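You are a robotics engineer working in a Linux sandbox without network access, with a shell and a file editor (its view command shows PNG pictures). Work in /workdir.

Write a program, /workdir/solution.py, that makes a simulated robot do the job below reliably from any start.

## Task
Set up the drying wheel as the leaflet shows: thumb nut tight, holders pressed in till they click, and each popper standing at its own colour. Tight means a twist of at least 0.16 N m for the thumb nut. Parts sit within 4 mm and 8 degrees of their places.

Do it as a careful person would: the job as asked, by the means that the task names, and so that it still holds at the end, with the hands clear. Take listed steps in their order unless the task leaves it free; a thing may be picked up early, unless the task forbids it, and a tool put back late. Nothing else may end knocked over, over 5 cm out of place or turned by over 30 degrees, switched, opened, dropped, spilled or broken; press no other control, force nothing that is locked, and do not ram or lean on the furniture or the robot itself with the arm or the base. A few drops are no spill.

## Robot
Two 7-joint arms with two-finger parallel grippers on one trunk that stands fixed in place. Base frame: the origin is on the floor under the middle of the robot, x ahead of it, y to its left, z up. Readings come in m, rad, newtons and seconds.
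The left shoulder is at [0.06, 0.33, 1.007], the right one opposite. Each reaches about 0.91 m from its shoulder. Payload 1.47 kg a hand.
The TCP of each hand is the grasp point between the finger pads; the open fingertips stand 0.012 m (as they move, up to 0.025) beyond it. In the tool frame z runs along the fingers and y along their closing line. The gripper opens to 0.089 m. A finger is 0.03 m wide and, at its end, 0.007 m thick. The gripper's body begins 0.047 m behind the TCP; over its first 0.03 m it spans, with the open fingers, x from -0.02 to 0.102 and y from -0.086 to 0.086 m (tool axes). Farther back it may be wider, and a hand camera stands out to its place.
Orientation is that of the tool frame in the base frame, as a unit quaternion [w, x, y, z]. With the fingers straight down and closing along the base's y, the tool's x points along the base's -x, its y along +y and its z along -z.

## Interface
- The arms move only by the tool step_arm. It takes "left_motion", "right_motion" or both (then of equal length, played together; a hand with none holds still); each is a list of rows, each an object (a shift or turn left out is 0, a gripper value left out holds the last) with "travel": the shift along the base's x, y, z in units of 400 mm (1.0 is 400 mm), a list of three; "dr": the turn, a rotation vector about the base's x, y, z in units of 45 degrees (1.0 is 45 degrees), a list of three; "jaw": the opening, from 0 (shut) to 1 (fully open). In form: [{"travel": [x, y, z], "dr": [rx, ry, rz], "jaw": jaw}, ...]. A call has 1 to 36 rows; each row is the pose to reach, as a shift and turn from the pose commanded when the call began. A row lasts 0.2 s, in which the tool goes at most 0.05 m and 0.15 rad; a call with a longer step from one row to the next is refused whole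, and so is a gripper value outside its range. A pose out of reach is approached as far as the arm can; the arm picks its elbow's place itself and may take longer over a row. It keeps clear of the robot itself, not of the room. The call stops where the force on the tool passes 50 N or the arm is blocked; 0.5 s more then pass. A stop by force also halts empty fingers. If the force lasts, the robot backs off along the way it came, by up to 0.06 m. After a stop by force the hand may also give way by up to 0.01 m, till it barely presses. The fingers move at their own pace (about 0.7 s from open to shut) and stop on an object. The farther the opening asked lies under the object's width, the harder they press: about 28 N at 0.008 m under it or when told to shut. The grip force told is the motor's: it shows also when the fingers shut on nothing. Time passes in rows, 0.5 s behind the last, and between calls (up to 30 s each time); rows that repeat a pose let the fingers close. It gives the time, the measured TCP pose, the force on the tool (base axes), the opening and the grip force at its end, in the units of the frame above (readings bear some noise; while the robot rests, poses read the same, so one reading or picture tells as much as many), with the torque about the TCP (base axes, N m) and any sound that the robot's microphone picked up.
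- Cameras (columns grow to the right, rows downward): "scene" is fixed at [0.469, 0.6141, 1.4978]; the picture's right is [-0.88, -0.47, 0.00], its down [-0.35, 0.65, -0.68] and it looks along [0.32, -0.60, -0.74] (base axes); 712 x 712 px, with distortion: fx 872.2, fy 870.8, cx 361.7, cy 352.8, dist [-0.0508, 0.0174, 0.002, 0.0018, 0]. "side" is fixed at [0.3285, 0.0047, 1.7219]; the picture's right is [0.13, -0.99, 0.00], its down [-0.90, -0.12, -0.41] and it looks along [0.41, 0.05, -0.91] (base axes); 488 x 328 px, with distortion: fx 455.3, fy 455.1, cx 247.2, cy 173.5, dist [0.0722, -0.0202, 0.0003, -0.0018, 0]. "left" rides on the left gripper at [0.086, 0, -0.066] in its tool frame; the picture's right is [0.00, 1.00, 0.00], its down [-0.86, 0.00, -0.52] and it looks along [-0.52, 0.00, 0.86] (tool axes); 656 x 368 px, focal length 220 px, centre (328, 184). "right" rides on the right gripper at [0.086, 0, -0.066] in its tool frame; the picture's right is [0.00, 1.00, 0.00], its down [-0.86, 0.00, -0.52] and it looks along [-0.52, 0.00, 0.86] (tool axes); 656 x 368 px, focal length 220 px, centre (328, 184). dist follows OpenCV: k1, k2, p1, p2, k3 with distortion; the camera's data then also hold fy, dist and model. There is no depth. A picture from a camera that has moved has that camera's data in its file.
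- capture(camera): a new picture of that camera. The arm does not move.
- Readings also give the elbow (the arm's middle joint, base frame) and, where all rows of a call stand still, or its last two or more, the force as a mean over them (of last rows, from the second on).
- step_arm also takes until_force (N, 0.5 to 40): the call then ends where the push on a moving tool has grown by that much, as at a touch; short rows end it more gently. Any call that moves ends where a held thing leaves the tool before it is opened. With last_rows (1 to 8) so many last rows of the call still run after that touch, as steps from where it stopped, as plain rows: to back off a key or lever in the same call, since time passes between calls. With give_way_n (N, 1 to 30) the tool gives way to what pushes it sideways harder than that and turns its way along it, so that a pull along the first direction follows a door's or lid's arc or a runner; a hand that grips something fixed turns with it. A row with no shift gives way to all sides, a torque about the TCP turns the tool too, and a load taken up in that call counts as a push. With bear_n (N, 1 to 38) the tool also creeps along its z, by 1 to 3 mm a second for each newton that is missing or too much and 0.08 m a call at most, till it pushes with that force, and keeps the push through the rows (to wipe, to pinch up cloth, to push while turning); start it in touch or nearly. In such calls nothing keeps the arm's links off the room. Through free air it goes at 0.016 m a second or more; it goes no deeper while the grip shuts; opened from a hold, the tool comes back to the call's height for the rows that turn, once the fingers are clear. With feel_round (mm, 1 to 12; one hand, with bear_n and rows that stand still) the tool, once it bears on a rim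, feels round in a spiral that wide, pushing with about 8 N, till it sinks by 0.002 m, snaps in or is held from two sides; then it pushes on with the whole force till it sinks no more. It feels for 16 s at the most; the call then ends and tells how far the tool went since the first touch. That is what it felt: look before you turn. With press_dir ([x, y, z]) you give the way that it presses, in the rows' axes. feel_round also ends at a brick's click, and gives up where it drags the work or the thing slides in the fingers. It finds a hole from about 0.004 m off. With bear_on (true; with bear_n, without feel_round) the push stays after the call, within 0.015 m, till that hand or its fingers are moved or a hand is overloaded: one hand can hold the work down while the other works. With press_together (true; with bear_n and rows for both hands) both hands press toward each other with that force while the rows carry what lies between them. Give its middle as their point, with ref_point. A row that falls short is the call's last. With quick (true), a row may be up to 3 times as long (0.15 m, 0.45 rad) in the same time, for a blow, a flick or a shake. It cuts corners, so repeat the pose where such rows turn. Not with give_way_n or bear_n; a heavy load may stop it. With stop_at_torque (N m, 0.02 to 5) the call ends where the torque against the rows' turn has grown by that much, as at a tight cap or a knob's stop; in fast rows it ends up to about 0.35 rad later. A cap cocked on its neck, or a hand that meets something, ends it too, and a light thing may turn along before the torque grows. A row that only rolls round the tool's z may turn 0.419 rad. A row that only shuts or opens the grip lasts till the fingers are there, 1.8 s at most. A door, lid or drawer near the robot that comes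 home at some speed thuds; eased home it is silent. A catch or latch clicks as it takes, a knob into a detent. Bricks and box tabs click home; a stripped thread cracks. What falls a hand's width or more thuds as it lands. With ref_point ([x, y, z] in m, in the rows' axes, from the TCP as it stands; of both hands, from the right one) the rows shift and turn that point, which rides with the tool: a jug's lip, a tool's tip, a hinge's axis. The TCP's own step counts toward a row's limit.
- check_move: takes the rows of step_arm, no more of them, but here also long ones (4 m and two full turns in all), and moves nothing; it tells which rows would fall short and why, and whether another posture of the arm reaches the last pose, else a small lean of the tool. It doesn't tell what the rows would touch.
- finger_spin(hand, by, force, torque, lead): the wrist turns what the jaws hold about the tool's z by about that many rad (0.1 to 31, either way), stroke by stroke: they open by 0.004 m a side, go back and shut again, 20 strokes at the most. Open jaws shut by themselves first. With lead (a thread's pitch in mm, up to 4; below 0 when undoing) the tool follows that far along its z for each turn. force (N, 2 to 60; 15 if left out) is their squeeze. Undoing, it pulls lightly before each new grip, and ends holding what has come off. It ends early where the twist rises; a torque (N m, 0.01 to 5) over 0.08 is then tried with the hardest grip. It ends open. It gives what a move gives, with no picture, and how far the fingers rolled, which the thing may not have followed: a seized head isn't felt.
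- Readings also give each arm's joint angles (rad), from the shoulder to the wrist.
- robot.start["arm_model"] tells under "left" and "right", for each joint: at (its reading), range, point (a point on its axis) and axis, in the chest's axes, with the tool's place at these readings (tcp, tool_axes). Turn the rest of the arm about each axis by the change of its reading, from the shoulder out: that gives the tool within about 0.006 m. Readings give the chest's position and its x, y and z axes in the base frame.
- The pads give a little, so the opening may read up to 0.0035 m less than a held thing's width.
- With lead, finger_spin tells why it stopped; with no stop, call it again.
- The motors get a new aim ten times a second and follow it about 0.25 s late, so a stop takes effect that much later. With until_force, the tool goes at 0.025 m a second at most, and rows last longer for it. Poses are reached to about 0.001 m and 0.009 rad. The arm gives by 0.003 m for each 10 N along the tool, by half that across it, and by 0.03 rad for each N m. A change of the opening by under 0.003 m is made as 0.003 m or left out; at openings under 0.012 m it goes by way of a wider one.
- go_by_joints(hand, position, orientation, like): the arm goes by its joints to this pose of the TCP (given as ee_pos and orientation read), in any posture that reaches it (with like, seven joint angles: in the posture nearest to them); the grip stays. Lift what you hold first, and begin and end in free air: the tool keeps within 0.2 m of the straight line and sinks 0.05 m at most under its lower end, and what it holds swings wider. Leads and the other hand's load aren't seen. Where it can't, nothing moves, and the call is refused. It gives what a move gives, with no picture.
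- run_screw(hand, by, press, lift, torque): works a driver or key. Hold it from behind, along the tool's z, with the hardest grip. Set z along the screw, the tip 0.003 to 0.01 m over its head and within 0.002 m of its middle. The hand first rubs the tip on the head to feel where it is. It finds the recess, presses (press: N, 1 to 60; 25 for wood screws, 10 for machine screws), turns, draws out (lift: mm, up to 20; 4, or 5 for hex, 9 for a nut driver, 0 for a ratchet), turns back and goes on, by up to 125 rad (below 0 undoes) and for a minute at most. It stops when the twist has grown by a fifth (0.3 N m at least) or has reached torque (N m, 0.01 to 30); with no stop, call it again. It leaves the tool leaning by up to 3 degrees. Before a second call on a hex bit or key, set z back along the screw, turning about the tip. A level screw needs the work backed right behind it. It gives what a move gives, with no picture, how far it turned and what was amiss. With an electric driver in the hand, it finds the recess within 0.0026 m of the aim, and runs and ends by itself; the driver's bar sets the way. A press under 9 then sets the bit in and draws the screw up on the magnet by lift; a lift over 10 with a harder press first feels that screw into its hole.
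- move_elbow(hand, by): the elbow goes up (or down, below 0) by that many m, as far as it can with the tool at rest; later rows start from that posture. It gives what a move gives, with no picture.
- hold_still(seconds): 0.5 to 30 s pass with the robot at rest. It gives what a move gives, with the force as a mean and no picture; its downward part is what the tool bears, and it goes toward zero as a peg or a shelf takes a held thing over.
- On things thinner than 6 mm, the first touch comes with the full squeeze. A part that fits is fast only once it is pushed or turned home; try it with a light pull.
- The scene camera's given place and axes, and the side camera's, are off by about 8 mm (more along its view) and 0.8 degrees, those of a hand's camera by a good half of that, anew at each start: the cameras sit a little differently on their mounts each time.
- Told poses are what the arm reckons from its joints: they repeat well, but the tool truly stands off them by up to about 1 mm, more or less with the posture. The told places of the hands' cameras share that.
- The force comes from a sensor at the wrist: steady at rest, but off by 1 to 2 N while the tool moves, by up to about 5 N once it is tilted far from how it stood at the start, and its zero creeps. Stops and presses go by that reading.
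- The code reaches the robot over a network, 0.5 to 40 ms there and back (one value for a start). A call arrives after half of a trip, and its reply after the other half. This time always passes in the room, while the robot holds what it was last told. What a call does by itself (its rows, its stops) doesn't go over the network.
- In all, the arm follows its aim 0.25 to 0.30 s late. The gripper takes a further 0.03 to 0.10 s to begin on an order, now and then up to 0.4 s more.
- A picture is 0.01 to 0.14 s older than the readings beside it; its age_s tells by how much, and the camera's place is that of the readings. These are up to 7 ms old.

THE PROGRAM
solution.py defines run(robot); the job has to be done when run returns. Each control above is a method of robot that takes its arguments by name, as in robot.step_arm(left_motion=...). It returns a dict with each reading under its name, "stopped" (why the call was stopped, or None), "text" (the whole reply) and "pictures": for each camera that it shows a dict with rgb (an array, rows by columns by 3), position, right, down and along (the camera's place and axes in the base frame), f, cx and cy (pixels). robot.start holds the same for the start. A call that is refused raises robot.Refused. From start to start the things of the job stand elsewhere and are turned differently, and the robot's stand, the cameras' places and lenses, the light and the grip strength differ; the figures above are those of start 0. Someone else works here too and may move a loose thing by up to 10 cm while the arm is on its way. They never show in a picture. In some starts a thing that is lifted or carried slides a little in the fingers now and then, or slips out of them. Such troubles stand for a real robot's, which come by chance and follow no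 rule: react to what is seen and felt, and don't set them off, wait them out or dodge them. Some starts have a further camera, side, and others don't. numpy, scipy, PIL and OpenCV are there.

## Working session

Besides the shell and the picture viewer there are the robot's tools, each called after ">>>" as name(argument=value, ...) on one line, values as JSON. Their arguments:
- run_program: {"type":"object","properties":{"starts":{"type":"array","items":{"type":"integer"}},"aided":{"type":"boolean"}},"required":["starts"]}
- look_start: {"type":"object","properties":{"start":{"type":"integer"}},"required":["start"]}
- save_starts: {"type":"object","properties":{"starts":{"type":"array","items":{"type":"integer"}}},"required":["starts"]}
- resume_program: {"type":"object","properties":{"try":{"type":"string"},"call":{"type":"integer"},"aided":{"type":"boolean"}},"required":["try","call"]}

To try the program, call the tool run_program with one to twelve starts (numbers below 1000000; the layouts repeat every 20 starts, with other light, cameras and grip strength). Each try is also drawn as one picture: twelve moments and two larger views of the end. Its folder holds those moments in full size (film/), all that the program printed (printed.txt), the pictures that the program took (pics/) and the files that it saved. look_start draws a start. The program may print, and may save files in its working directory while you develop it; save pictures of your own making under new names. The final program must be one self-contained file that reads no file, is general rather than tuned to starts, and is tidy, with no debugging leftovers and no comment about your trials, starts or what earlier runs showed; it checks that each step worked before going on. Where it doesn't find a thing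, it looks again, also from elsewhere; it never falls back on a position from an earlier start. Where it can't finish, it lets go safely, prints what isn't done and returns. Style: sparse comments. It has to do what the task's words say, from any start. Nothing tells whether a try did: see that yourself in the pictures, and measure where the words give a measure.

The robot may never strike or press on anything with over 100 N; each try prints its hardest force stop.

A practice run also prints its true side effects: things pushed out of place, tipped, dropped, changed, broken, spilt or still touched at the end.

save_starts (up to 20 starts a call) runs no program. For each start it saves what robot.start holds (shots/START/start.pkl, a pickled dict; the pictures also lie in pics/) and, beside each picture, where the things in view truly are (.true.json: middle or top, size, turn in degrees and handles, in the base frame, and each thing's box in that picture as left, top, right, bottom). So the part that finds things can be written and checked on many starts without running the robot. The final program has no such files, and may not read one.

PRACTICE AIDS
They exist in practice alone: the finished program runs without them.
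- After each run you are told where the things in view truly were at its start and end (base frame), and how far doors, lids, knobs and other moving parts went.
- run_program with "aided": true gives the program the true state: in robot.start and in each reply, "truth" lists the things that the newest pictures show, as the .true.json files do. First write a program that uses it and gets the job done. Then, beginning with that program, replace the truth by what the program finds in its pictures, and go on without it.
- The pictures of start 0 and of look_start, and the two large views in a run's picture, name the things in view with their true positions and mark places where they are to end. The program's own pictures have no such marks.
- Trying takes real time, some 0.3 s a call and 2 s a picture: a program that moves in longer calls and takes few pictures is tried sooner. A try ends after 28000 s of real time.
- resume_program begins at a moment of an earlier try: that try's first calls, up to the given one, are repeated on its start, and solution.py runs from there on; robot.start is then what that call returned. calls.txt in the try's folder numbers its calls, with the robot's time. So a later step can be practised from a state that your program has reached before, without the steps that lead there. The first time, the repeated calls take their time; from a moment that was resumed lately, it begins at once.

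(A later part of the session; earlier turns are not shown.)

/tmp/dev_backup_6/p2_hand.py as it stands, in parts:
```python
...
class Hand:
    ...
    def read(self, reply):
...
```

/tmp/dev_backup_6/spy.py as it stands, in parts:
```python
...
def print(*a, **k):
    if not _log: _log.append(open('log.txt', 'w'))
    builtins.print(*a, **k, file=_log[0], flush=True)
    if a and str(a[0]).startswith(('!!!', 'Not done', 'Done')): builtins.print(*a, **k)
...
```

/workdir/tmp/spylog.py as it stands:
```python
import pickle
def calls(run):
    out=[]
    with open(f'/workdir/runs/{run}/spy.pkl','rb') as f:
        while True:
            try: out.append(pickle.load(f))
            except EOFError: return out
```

```bash
cd /workdir && python3 - <<'E'
import json, numpy as np
for n in ('157','164','179','214'):
    j=json.load(open(f'runs/039_start43/pics/{n}_left.json')); a=np.array(j['along']); print(n, j['position'], 31.15-np.degrees(np.arccos(-a[2])))
import cv2
a=cv2.imread('runs/039_start43/pics/164_left.png')[170:310,260:400]; b=cv2.imread('runs/039_start43/pics/214_left.png')[170:310,260:400]
cv2.imwrite('tmp/sheet.png', cv2.resize(np.hstack([a,b]),None,fx=5,fy=5,interpolation=cv2.INTER_CUBIC))
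E
ls tmp/*.py | tr '\n' ' '; cat tmp/t48.py | head -60; ls runs/040_start43
```

```text
157 [0.6536, 0.2122, 0.8751] 12.023942625446388
164 [0.8018, 0.0554, 0.9464] 11.694420004194718
179 [0.8096, 0.0535, 0.9644] 7.469594311108672
214 [0.8, 0.0543, 0.9468] 12.041437340054816
tmp/data.py tmp/dl.py tmp/dropdata.py tmp/e1.py tmp/ed.py tmp/geo.py tmp/mk6.py tmp/mont.py tmp/oldviews.py tmp/probe.py tmp/replay.py tmp/sheet.py tmp/spylog.py tmp/summ.py tmp/t1.py tmp/t10.py tmp/t11.py tmp/t12.py tmp/t13.py tmp/t14.py tmp/t15.py tmp/t16.py tmp/t17.py tmp/t18.py tmp/t19.py tmp/t2.py tmp/t20.py tmp/t21.py tmp/t22.py tmp/t23.py tmp/t24.py tmp/t25.py tmp/t26.py tmp/t27.py tmp/t28.py tmp/t29.py tmp/t3.py tmp/t30.py tmp/t31.py tmp/t32.py tmp/t33.py tmp/t34.py tmp/t35.py tmp/t36.py tmp/t37.py tmp/t38.py tmp/t39.py tmp/t4.py tmp/t40.py tmp/t41.py tmp/t42.py tmp/t43.py tmp/t44.py tmp/t45.py tmp/t46.py tmp/t47.py tmp/t48.py tmp/t49.py tmp/t5.py tmp/t6.py tmp/t60.py tmp/t61.py tmp/t62.py tmp/t63.py tmp/t7.py tmp/t8.py tmp/t9.py tmp/unused.py exec(open('/workdir/tmp/dl.py').read())
# synthetic poppers in the lane, with k poppers already on the wheel
G2=dict(G); src=open('/workdir/dev/spy.py').read(); G['pickle']=pickle; G['sys']=sys
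exec(src[src.index('def save_job'):src.index('def truth')],G)
def job_at(name): return G['load_job'](FakeRobot(),'/workdir/runs/026_start23/%s.job'%name)
names=['seat_holder0','stand_popper3','stand_popper2','stand_popper4','stand_popper1','stand_popper5']; order=[3,2,4,1,5,0]
if __name__=='__main__':
  jobs={k:job_at(names[k]) for k in (0,2,5)}
  for x,y,h in [(0.7175,0.0975,174),(0.6848,0.1294,175),(0.68,0.093,0),(0.69,0.131,0),(0.75,0.131,180),(0.76,0.131,0),(0.66,0.093,180),(0.745,0.03,90),(0.745,0.03,-90),(0.70,0.2,90),(0.776,0.2,-90),(0.62,0.2,90)][int(sys.argv[1])::2]:
    for k,job in jobs.items():
        part=job.popper_for[order[k]]; part.pose=POPPER.posed((x,y,job.mat+0.0095),np.radians(86),np.radians(h)); t0=time.time()
        s='(%.0f %.0f) head %d, %d standing: '%(x*1e3,y*1e3,h,k)
        try:
            (c,hand,tool,grip,width,gap),place=job.plan_regrip(part)
            s+='%.1f %s pick %s w %.0f gap %.0f at %.0f -> %s tilt %.0f head %.0f tool %s'%(c,hand.side,np.degrees(hand.angles(tool)).round(),width*1e3,gap*1e3,1000*grip.inverse()((0,0,0.017))[2],(place(POPPER.middle)*1000).round(),np.degrees(place.tilt),np.degrees(place.heading),np.degrees(hand.angles(place*grip.inverse())).round())
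        except Trouble as e: s+='NONE (%d picks)'%len(list(job.odd_picks(part)))
        print(s,'%.0fs'%(time.time()-t0),flush=True)
calls.txt
film
film.png
inspect.job
log.txt
mount_collar.job
mount_wheel.job
pics
printed.txt
seat_holder0.job
seat_holder1.job
seat_holder2.job
seat_holder3.job
seat_holder4.job
seat_holder5.job
solution.py
spy.pkl
stand_popper0.job
stand_popper1.job
stand_popper2.job
stand_popper3.job
stand_popper4.job
stand_popper5.job
start_nut.job
survey.job
tighten_nut.job
views.pkl
```

View /workdir/tmp/sheet.png

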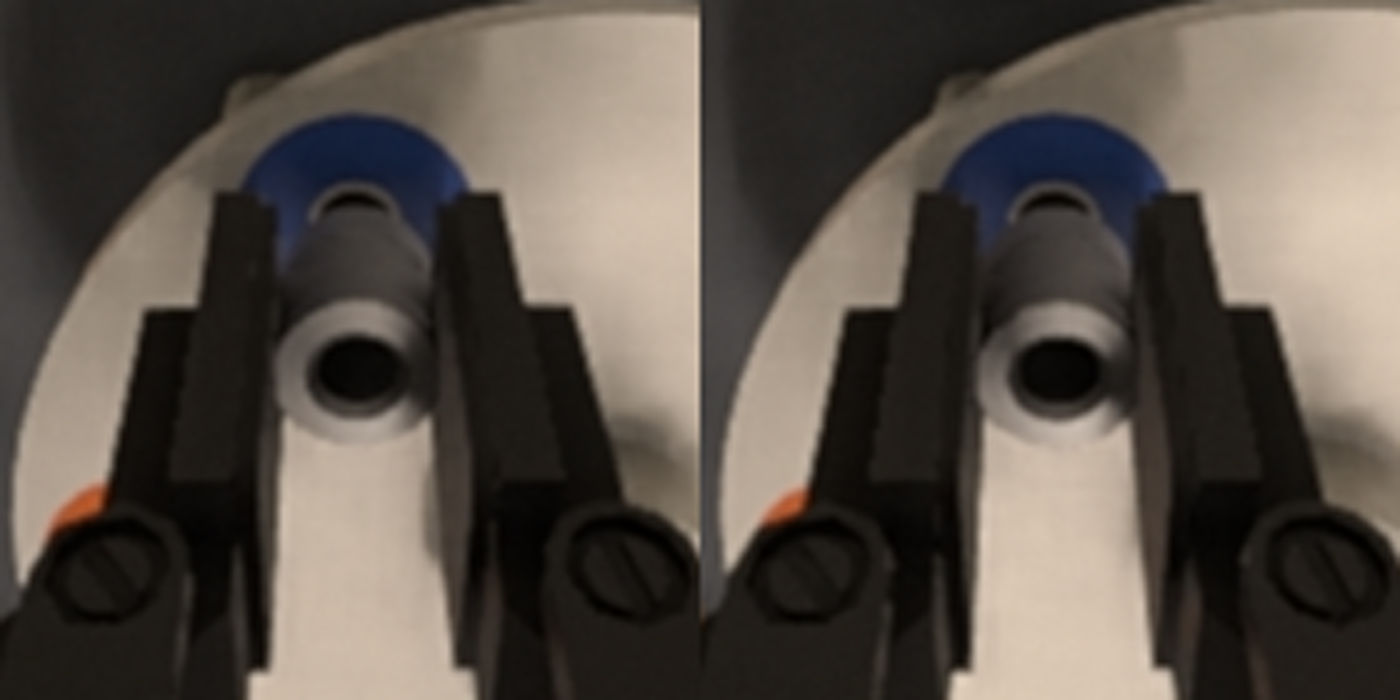

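```bash
cd /workdir && for s in 34 35 36 37 38 39 41 42; do echo -n "$s: "; grep capture runs/039_start$s/calls.txt | awk 'NR>26{printf "%s ", $1-p} {p=$1}'; echo; done; cat tmp/dl.py tmp/replay.py
```

```text
34: 2 2 3 4 6 6 4 4 6 6 11 4 4 6 14 17 4 6 17 17 4 6 12 16 4 6 12 17 4 6 14 24 4 6 14 25 4 6 17 4 4 6 6 4 4 6 9 4 4 6 2 6 4 4 6 6 4 4 6 6 3 3 13 
35: 2 2 3 3 6 6 4 4 6 6 11 4 3 6 14 16 4 6 14 17 3 6 14 24 4 6 13 16 4 6 13 23 4 6 15 16 4 6 6 4 4 6 6 4 3 6 6 4 4 6 17 4 4 6 6 4 4 6 6 3 14 
36: 2 2 3 4 6 5 4 4 6 6 11 3 4 6 15 24 4 6 14 17 4 6 12 16 4 6 14 23 4 6 14 15 4 6 12 16 4 6 6 4 4 6 9 4 4 6 9 4 4 6 6 4 4 6 25 4 4 6 6 3 36 
37: 4 2 2 2 2 2 3 4 6 6 11 3 3 6 14 26 4 6 13 17 4 6 14 16 4 6 15 23 4 6 14 16 4 6 13 27 4 6 6 4 4 6 17 4 4 6 17 4 4 6 18 4 4 6 10 4 4 6 10 3 13 13 2 2 3 2 3 5 4 6 6 3 12 
38: 2 2 3 4 6 52 4 4 6 6 11 3 4 6 14 17 4 6 13 16 4 6 14 17 4 6 14 25 3 6 13 16 4 6 11 16 4 6 6 4 4 6 6 4 4 6 6 4 4 6 10 4 4 6 10 4 4 6 6 3 13 3 14 
39: 2 2 3 4 6 6 4 4 6 6 11 3 4 6 15 26 4 6 15 16 4 6 15 27 4 6 14 23 4 6 14 25 4 6 13 16 4 6 42 4 4 6 6 4 4 6 6 4 3 6 6 4 4 6 6 4 4 6 6 3 
41: 2 2 3 4 6 6 4 4 6 6 11 3 4 6 15 24 4 6 15 25 4 6 13 15 4 6 14 25 3 6 13 15 4 6 12 16 4 6 6 4 4 6 5 4 4 6 9 4 4 6 6 4 4 6 6 4 4 6 6 3 13 
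42: 2 2 3 4 6 6 4 4 6 6 11 3 4 6 14 24 4 6 13 17 4 6 14 25 4 6 16 17 4 6 14 25 4 6 14 23 4 6 6 4 4 6 6 4 4 6 9 4 4 6 6 4 4 6 6 4 4 6 6 3 14 14 14 14 14 13 14 14 14 14 14 
import sys,pickle,numpy as np,cv2,time,glob
G={}; exec(''.join(open(f).read() for f in sorted(glob.glob('/workdir/dev/p[0-9]_*.py'))),G)
globals().update({k:v for k,v in G.items() if not k.startswith('__')})
np.set_printoptions(precision=1,suppress=True,linewidth=200)
D=pickle.load(open('/workdir/tmp/drops.pkl','rb'))
S={s.name:s for s in (MOTOR,WHEEL,COLLAR,NUT,HOLDER,POPPER)}; Q=lambda p:Pose(p[0],Rot.from_quat(p[1]))
def views_of(d):
    out=[]
    for v in d['views']:
        m,white,_=d['st']['hands'][v['side']=='left']; w,x,y,z=v['q']; tool=Pose(np.array(v['pos']),Rot.from_quat([x,y,z,w]))
        out.append(View(v['pic'],Q(m),white,[tool(h) for h in finger_hulls(v['gap'])]))
    return out
def parts_of(d): return [Part(S[n],Q(p),c) for n,p,c in d['st']['parts']]
def show(v): return np.clip((v.rgb/255)**0.7*255,0,255).astype(np.uint8)
O=pickle.load(open('/workdir/tmp/old.pkl','rb'))
class FakeRobot:
    start=pickle.load(open('/workdir/shots/1/start.pkl','rb')); Refused=KeyError
def job_of(d):
    job=Job(FakeRobot()); o=O[d['run'][-2:]]; first=parts_of(o)
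    job.mat=d['st']['mat']; job.parts=parts_of(d); job.wheel=[p for p in job.parts if p.shape is WHEEL][0]; job.motor=[p for p in job.parts if p.shape is MOTOR][0]
    job.first_views=[v.past(first,0) for v in views_of(o)]; job.kit=np.array([p.pose.at[:2] for p in first])
    job.racks=np.vstack([rack_between(a,b) for sh in RACKS for a,b in combinations([p for p in first if p.shape is sh],2) if apart(a.pose.at,b.pose.at)<0.062])
    job.popper_for=[p for p in first if p.shape is POPPER]; job.busy=job.hands[d['st']['busy']]
    job.mounted=[job.parts[i] for i in d['st']['mounted']]; job.seated={k:job.parts[i] for k,i in d['st']['seated'].items()}; job.standing={k:job.parts[i] for k,i in d['st']['standing'].items()}
    return job
import sys,os,io,contextlib,pickle; sys.path[:0]=['/workdir/tmp']
from spylog import calls
class Stop(BaseException): pass
class Replay:
    class Refused(Exception): pass
    def __init__(s,run,upto): s.c=calls(run); s.start=s.c[0][2]; s.i=0; s.upto=upto
    def __getattr__(s,name):
        def f(**kw):
            if s.i>=s.upto or s.i+1>=len(s.c): raise Stop()
            s.i+=1; n,k,o=s.c[s.i]; assert n==name,(s.i,n,name); return o
        return f
def replay(run,upto):
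    """runs that try's own program up to a call; gives its globals, the job and the frames' locals"""
    G={'__name__':'x'}; exec(compile(open(f'/workdir/runs/{run}/solution.py').read(),'sol','exec'),G)
    os.makedirs('/tmp/rp',exist_ok=True); cwd=os.getcwd(); os.chdir('/tmp/rp')
    r=Replay(run,upto); L={}
    try:
        with contextlib.redirect_stdout(io.StringIO()): G['run'](r)
    except Stop as e:
        tb=e.__traceback__
        while tb: L[tb.tb_frame.f_code.co_name]=tb.tb_frame.f_locals; tb=tb.tb_next
    os.chdir(cwd)
    return G,L['run']['job'],L,r
```

```bash
cd /workdir && ls runs/039_start42/pics | grep -v json | tail -14 | tr '\n' ' '; python3 - <<'E'
import cv2, glob, numpy as np
fs=sorted(glob.glob('/workdir/runs/039_start42/pics/*.png'))[-12:]
ims=[cv2.resize(cv2.imread(f)[20:330,150:500],None,fx=1.4,fy=1.4,interpolation=cv2.INTER_CUBIC) for f in fs]
cv2.imwrite('/workdir/tmp/sheet.png',np.vstack([np.hstack(ims[i:i+4]) for i in (0,4,8)]))
E
```

```text
561_left.png 567_left.png 570_left.png 585_left.png 599_left.png 614_left.png 628_left.png 642_left.png 656_left.png 670_left.png 684_left.png 699_left.png 713_left.png 727_left.png 
```

View /workdir/tmp/sheet.png

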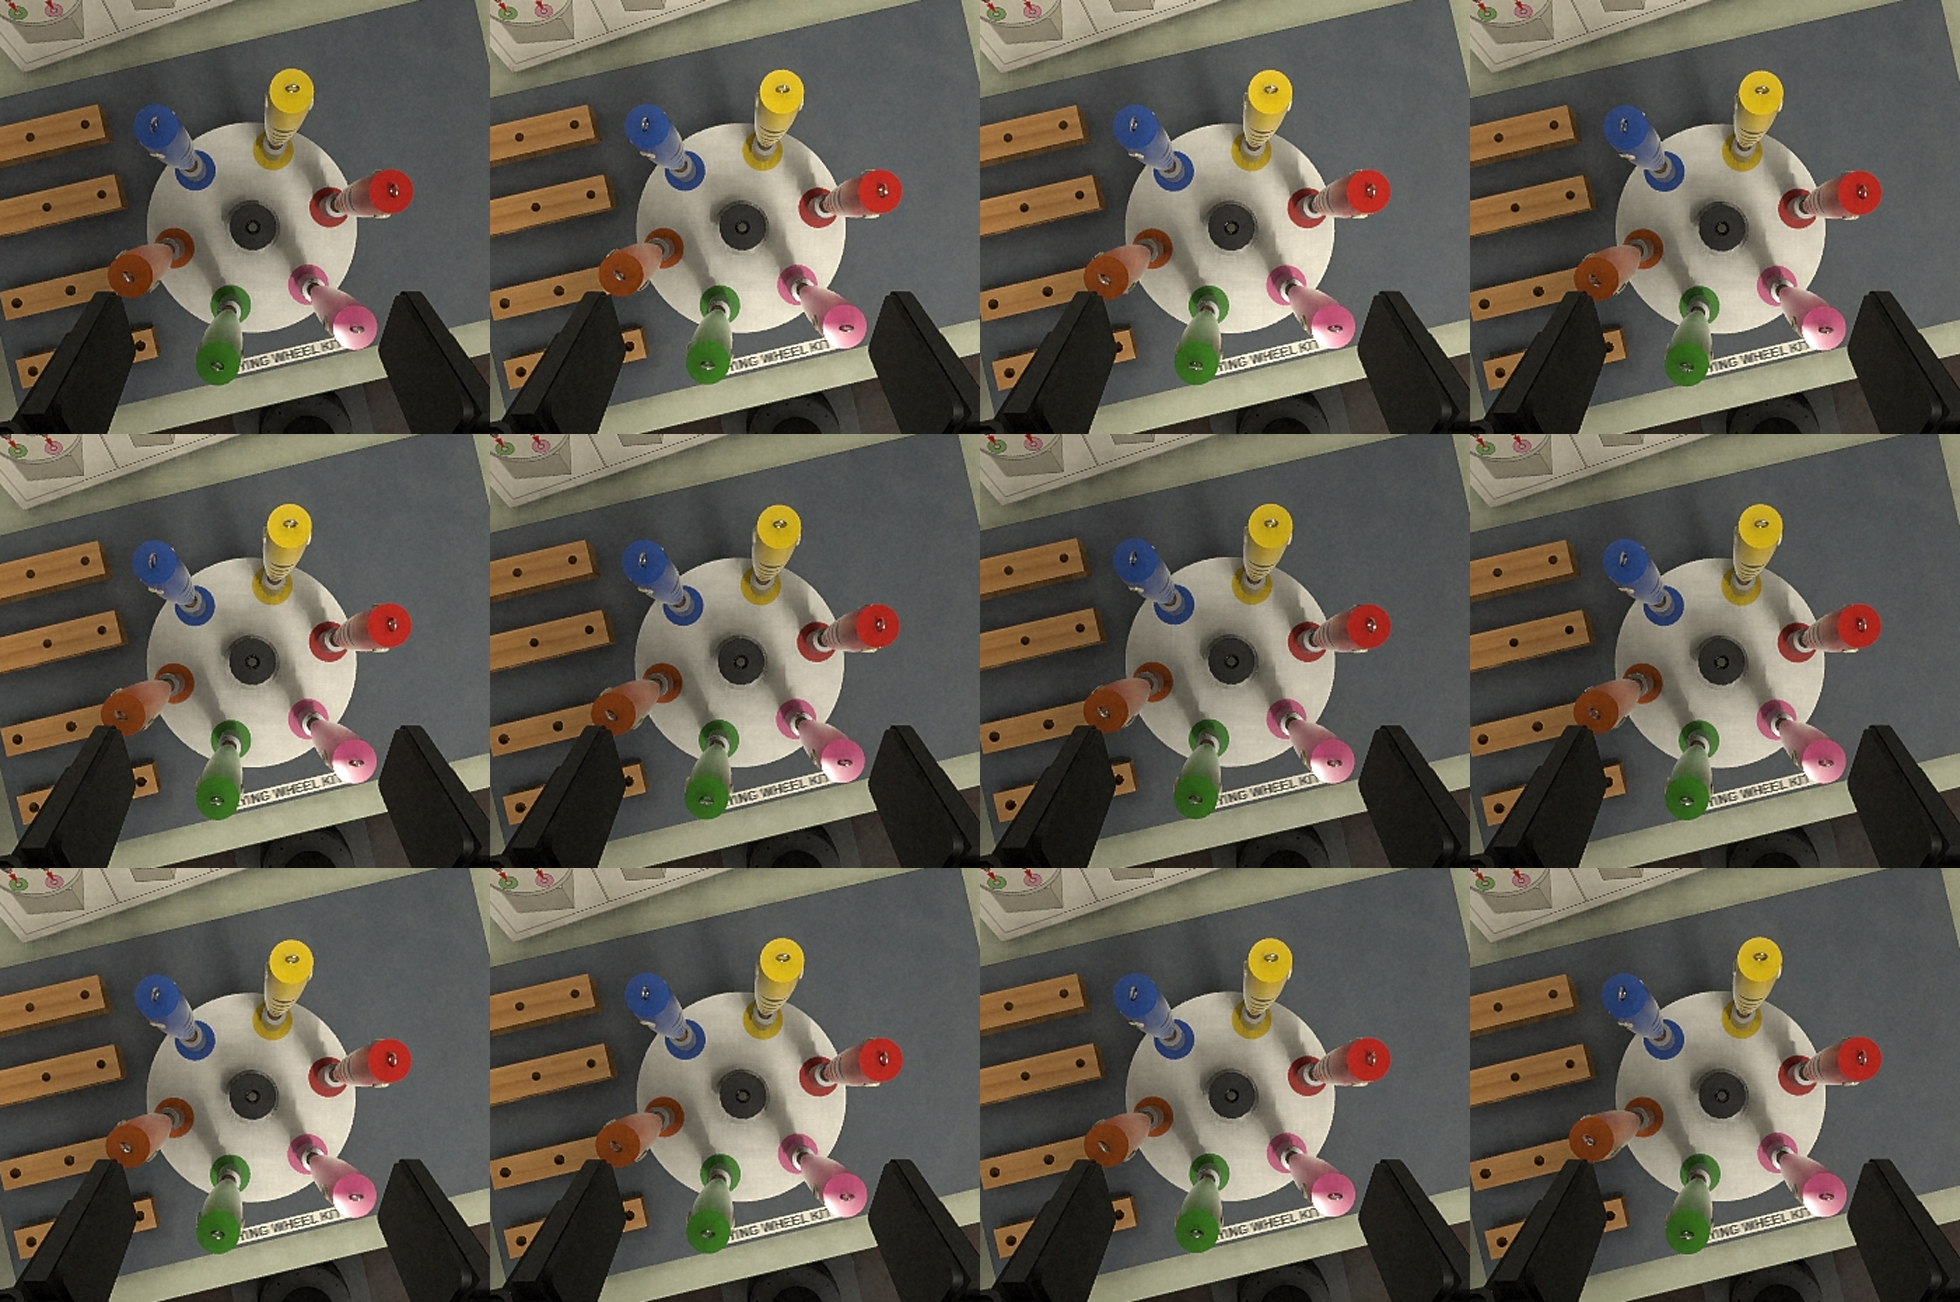

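```bash
cd /workdir && cat > tmp/t64.py <<'E'
import pickle, numpy as np, glob
from scipy.spatial.transform import Rotation as Rot
np.set_printoptions(precision=2, suppress=True, linewidth=200)
R={}
for p in sorted(glob.glob('runs/038*/spy.pkl')+glob.glob('runs/040*/spy.pkl')):
    f=open(p,'rb'); prev=None; last=None
    while True:
        try: name,kw,o=pickle.load(f)
        except Exception: break
        if name=='capture': continue
        if name=='step_arm' and 'left_motion' in kw and prev is not None:
            rows=kw['left_motion']; tr=np.array(rows[-1].get('travel',[0,0,0]))*400; dr=Rot.from_rotvec(np.array(rows[-1].get('dr',[0,0,0]))*np.pi/4)
            Q=lambda o:Rot.from_quat(np.roll(o['left_orientation'],-1))
            d=(np.array(o['left_ee_pos'])-prev['left_ee_pos'])*1000-tr
            r=np.degrees((Q(o)*(dr*Q(prev)).inv()).as_rotvec())
            n=np.linalg.norm(tr)
            kind='touch' if kw.get('until_force') in (3,2.5) else 'jaw' if 'travel' not in rows[-1] else 'other' if o['stopped'] or abs(o['left_contact_force'][2])>2 or abs(prev['left_contact_force'][2])>2 or 'bear_n' in kw else 'tiny' if n<1 else 'small' if n<4 else 'slow' if 'until_force' in kw else 'long'
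            R.setdefault(kind,[]).append(np.r_[d[:2],r[:2]])
            if last is not None: R.setdefault((last[0],kind),[]).append(np.r_[last[1],d[:2],r[:2]])
            last=(kind,np.r_[d[:2],r[:2]])
        else: last=None
        prev=o
for k,v in R.items():
    v=np.array(v)
    if len(v)<40 or 'other' in k: continue
    if isinstance(k,str): print(k,len(v),'std',v.std(0),'mean',v.mean(0))
    else: print(k,len(v),'corr',np.array([np.corrcoef(v[:,i],v[:,i+4])[0,1] for i in range(4)]))
E
python3 tmp/t64.py; python3 - <<'E'
import re,glob,numpy as np,collections
M=collections.defaultdict(list)
for p in glob.glob('/workdir/runs/038*/log.txt')+glob.glob('/workdir/runs/040*/log.txt'):
    for m in re.finditer(r'load (.*) met (\S+) d\(tool\) (\[.*?\]) rot (\[.*?\])',open(p).read()): M[m[1]].append([float(m[2]),*eval(m[3]),*eval(m[4])])
np.set_printoptions(precision=2,suppress=True,linewidth=200)
for k,v in M.items():
    v=np.array(v); print(k,len(v),'met',np.percentile(v[:,0],[0,10,50]),'mean',v[:,1:].mean(0),'std',v[:,1:].std(0),'max',abs(v[:,1:]).max(0))
E
```

```text
long 1218 std [0.37 0.44 0.14 0.15] mean [-0.04  0.01  0.   -0.01]
('long', 'long') 658 corr [-0.46 -0.46 -0.22 -0.24]
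slow 434 std [0.36 0.43 0.18 0.16] mean [0.06 0.02 0.01 0.01]
('long', 'slow') 282 corr [-0.48 -0.59 -0.16 -0.17]
small 330 std [0.38 0.37 0.17 0.16] mean [ 0.03 -0.04 -0.01 -0.02]
('slow', 'small') 140 corr [-0.48 -0.2  -0.33 -0.41]
jaw 392 std [0.16 0.17 0.09 0.09] mean [ 0. -0.  0. -0.]
('slow', 'jaw') 141 corr [-0.33 -0.3  -0.32 -0.23]
('jaw', 'long') 303 corr [-0.22 -0.21 -0.04 -0.05]
tiny 556 std [0.38 0.42 0.2  0.19] mean [ 0.05 -0.01 -0.01  0.  ]
('slow', 'tiny') 82 corr [-0.22 -0.31 -0.44 -0.35]
('tiny', 'tiny') 106 corr [-0.43 -0.57 -0.45 -0.27]
touch 265 std [0.37 0.44 0.12 0.12] mean [ 0.09 -0.13 -0.    0.01]
('tiny', 'touch') 229 corr [-0.46 -0.52 -0.24 -0.23]
('touch', 'jaw') 77 corr [-0.14  0.43 -0.1  -0.07]
('small', 'tiny') 182 corr [-0.34 -0.38 -0.46 -0.44]
('long', 'small') 62 corr [-0.59 -0.68 -0.43 -0.18]
('slow', 'long') 69 corr [-0.35 -0.4  -0.58 -0.42]
('small', 'long') 40 corr [-0.15 -0.39 -0.27 -0.33]
('tiny', 'slow') 118 corr [-0.47 -0.48 -0.2  -0.29]
('long', 'tiny') 180 corr [-0.43 -0.39 -0.23 -0.21]
('tiny', 'long') 64 corr [-0.5  -0.46 -0.13 -0.5 ]
('touch', 'small') 71 corr [-0.12 -0.35 -0.43 -0.42]
('jaw', 'jaw') 63 corr [-0.39 -0.04  0.18  0.06]
wheel 10 met [1. 1. 1.] mean [-0.06  0.01 -0.04 -0.03  0.02  0.04] std [0.28 0.22 0.17 0.05 0.06 0.07] max [0.6 0.4 0.3 0.1 0.1 0.1]
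clamp collar 10 met [0.63 0.68 0.74] mean [ 0.01  0.2  -0.15  0.    0.    0.  ] std [0.03 0.29 0.46 0.   0.   0.  ] max [0.1 0.8 1.  0.  0.  0. ]
thumb nut 10 met [0.4  0.45 0.65] mean [ 0.03  0.19 -0.12  0.    0.    0.  ] std [0.06 0.4  0.33 0.   0.   0.  ] max [0.1 0.7 0.7 0.  0.  0. ]
holder 83 met [0.63 0.73 0.83] mean [-0.26  0.11  0.19 -0.02  0.31  0.01] std [0.49 0.33 0.43 0.11 1.06 0.11] max [2.8 0.8 1.6 0.3 6.4 1. ]
popper 56 met [0.73 0.81 0.87] mean [-0.29  0.23  0.32  0.14  0.08  0.06] std [0.5  0.44 0.42 0.29 0.32 0.2 ] max [1.6 1.  2.  0.7 1.1 1.3]
```

```bash
cd /workdir; ls; ls dev tmp | head -150; wc -l dev/p*.py; cat build.sh
```

```text
__pycache__
build.sh
dev
pics
runs
shots
solution.py
start0
tmp
dev:
__pycache__
base.py
exp1.py
exp2.py
exp3.py
exp4.py
exp5.py
exp6.py
p1_vision.py
p2_hand.py
p3_job.py
p4_steps.py
spy.py
vis.py

tmp:
__pycache__
a.png
b.png
cands.pkl
data.py
dl.py
dropdata.py
drops.pkl
e1.py
ed.py
fixR0.npy
geo.py
loads.pkl
m_scene0.png
m_scene1.png
m_side0.png
m_side1.png
mk.sh
mk6.py
mont.py
mounts.pkl
mounts2.pkl
old.pkl
oldviews.py
probe.py
replay.py
sheet.png
sheet.py
sheet40.png
sheet43.png
spylog.py
stock_017_start1.pkl
stock_017_start2.pkl
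stock_017_start3.pkl
stock_017_start4.pkl
stock_019_start0.pkl
stock_019_start2.pkl
stock_019_start3.pkl
stock_019_start5.pkl
stock_019_start6.pkl
stock_019_start7.pkl
stock_019_start8.pkl
stock_019_start9.pkl
summ.py
t1.py
t10.py
t11.py
t12.py
t13.py
t14.py
t15.py
t16.py
t17.py
t18.py
t19.py
t2.py
t20.py
t21.py
t22.py
t23.py
t24.py
t25.py
t26.py
t27.py
t28.py
t29.py
t3.py
t30.py
t31.py
t32.py
t33.py
t34.py
t35.py
t36.py
t37.py
t38.py
t39.py
t4.py
t40.py
t41.py
t42.py
t43.py
t44.py
t45.py
t46.py
t47.py
t48.py
t49.py
t5.py
t6.py
t60.py
t61.py
t62.py
t63.py
t64.py
t7.py
t8.py
t9.py
unused.py
  541 dev/p1_vision.py
  223 dev/p2_hand.py
  594 dev/p3_job.py
  241 dev/p4_steps.py
 1599 total
#!/bin/bash
cd /workdir; cat dev/p[0-9]_*.py "$@" > solution.py; python3 -m py_compile solution.py && python3 -m pyflakes solution.py 2>/dev/null | head
```

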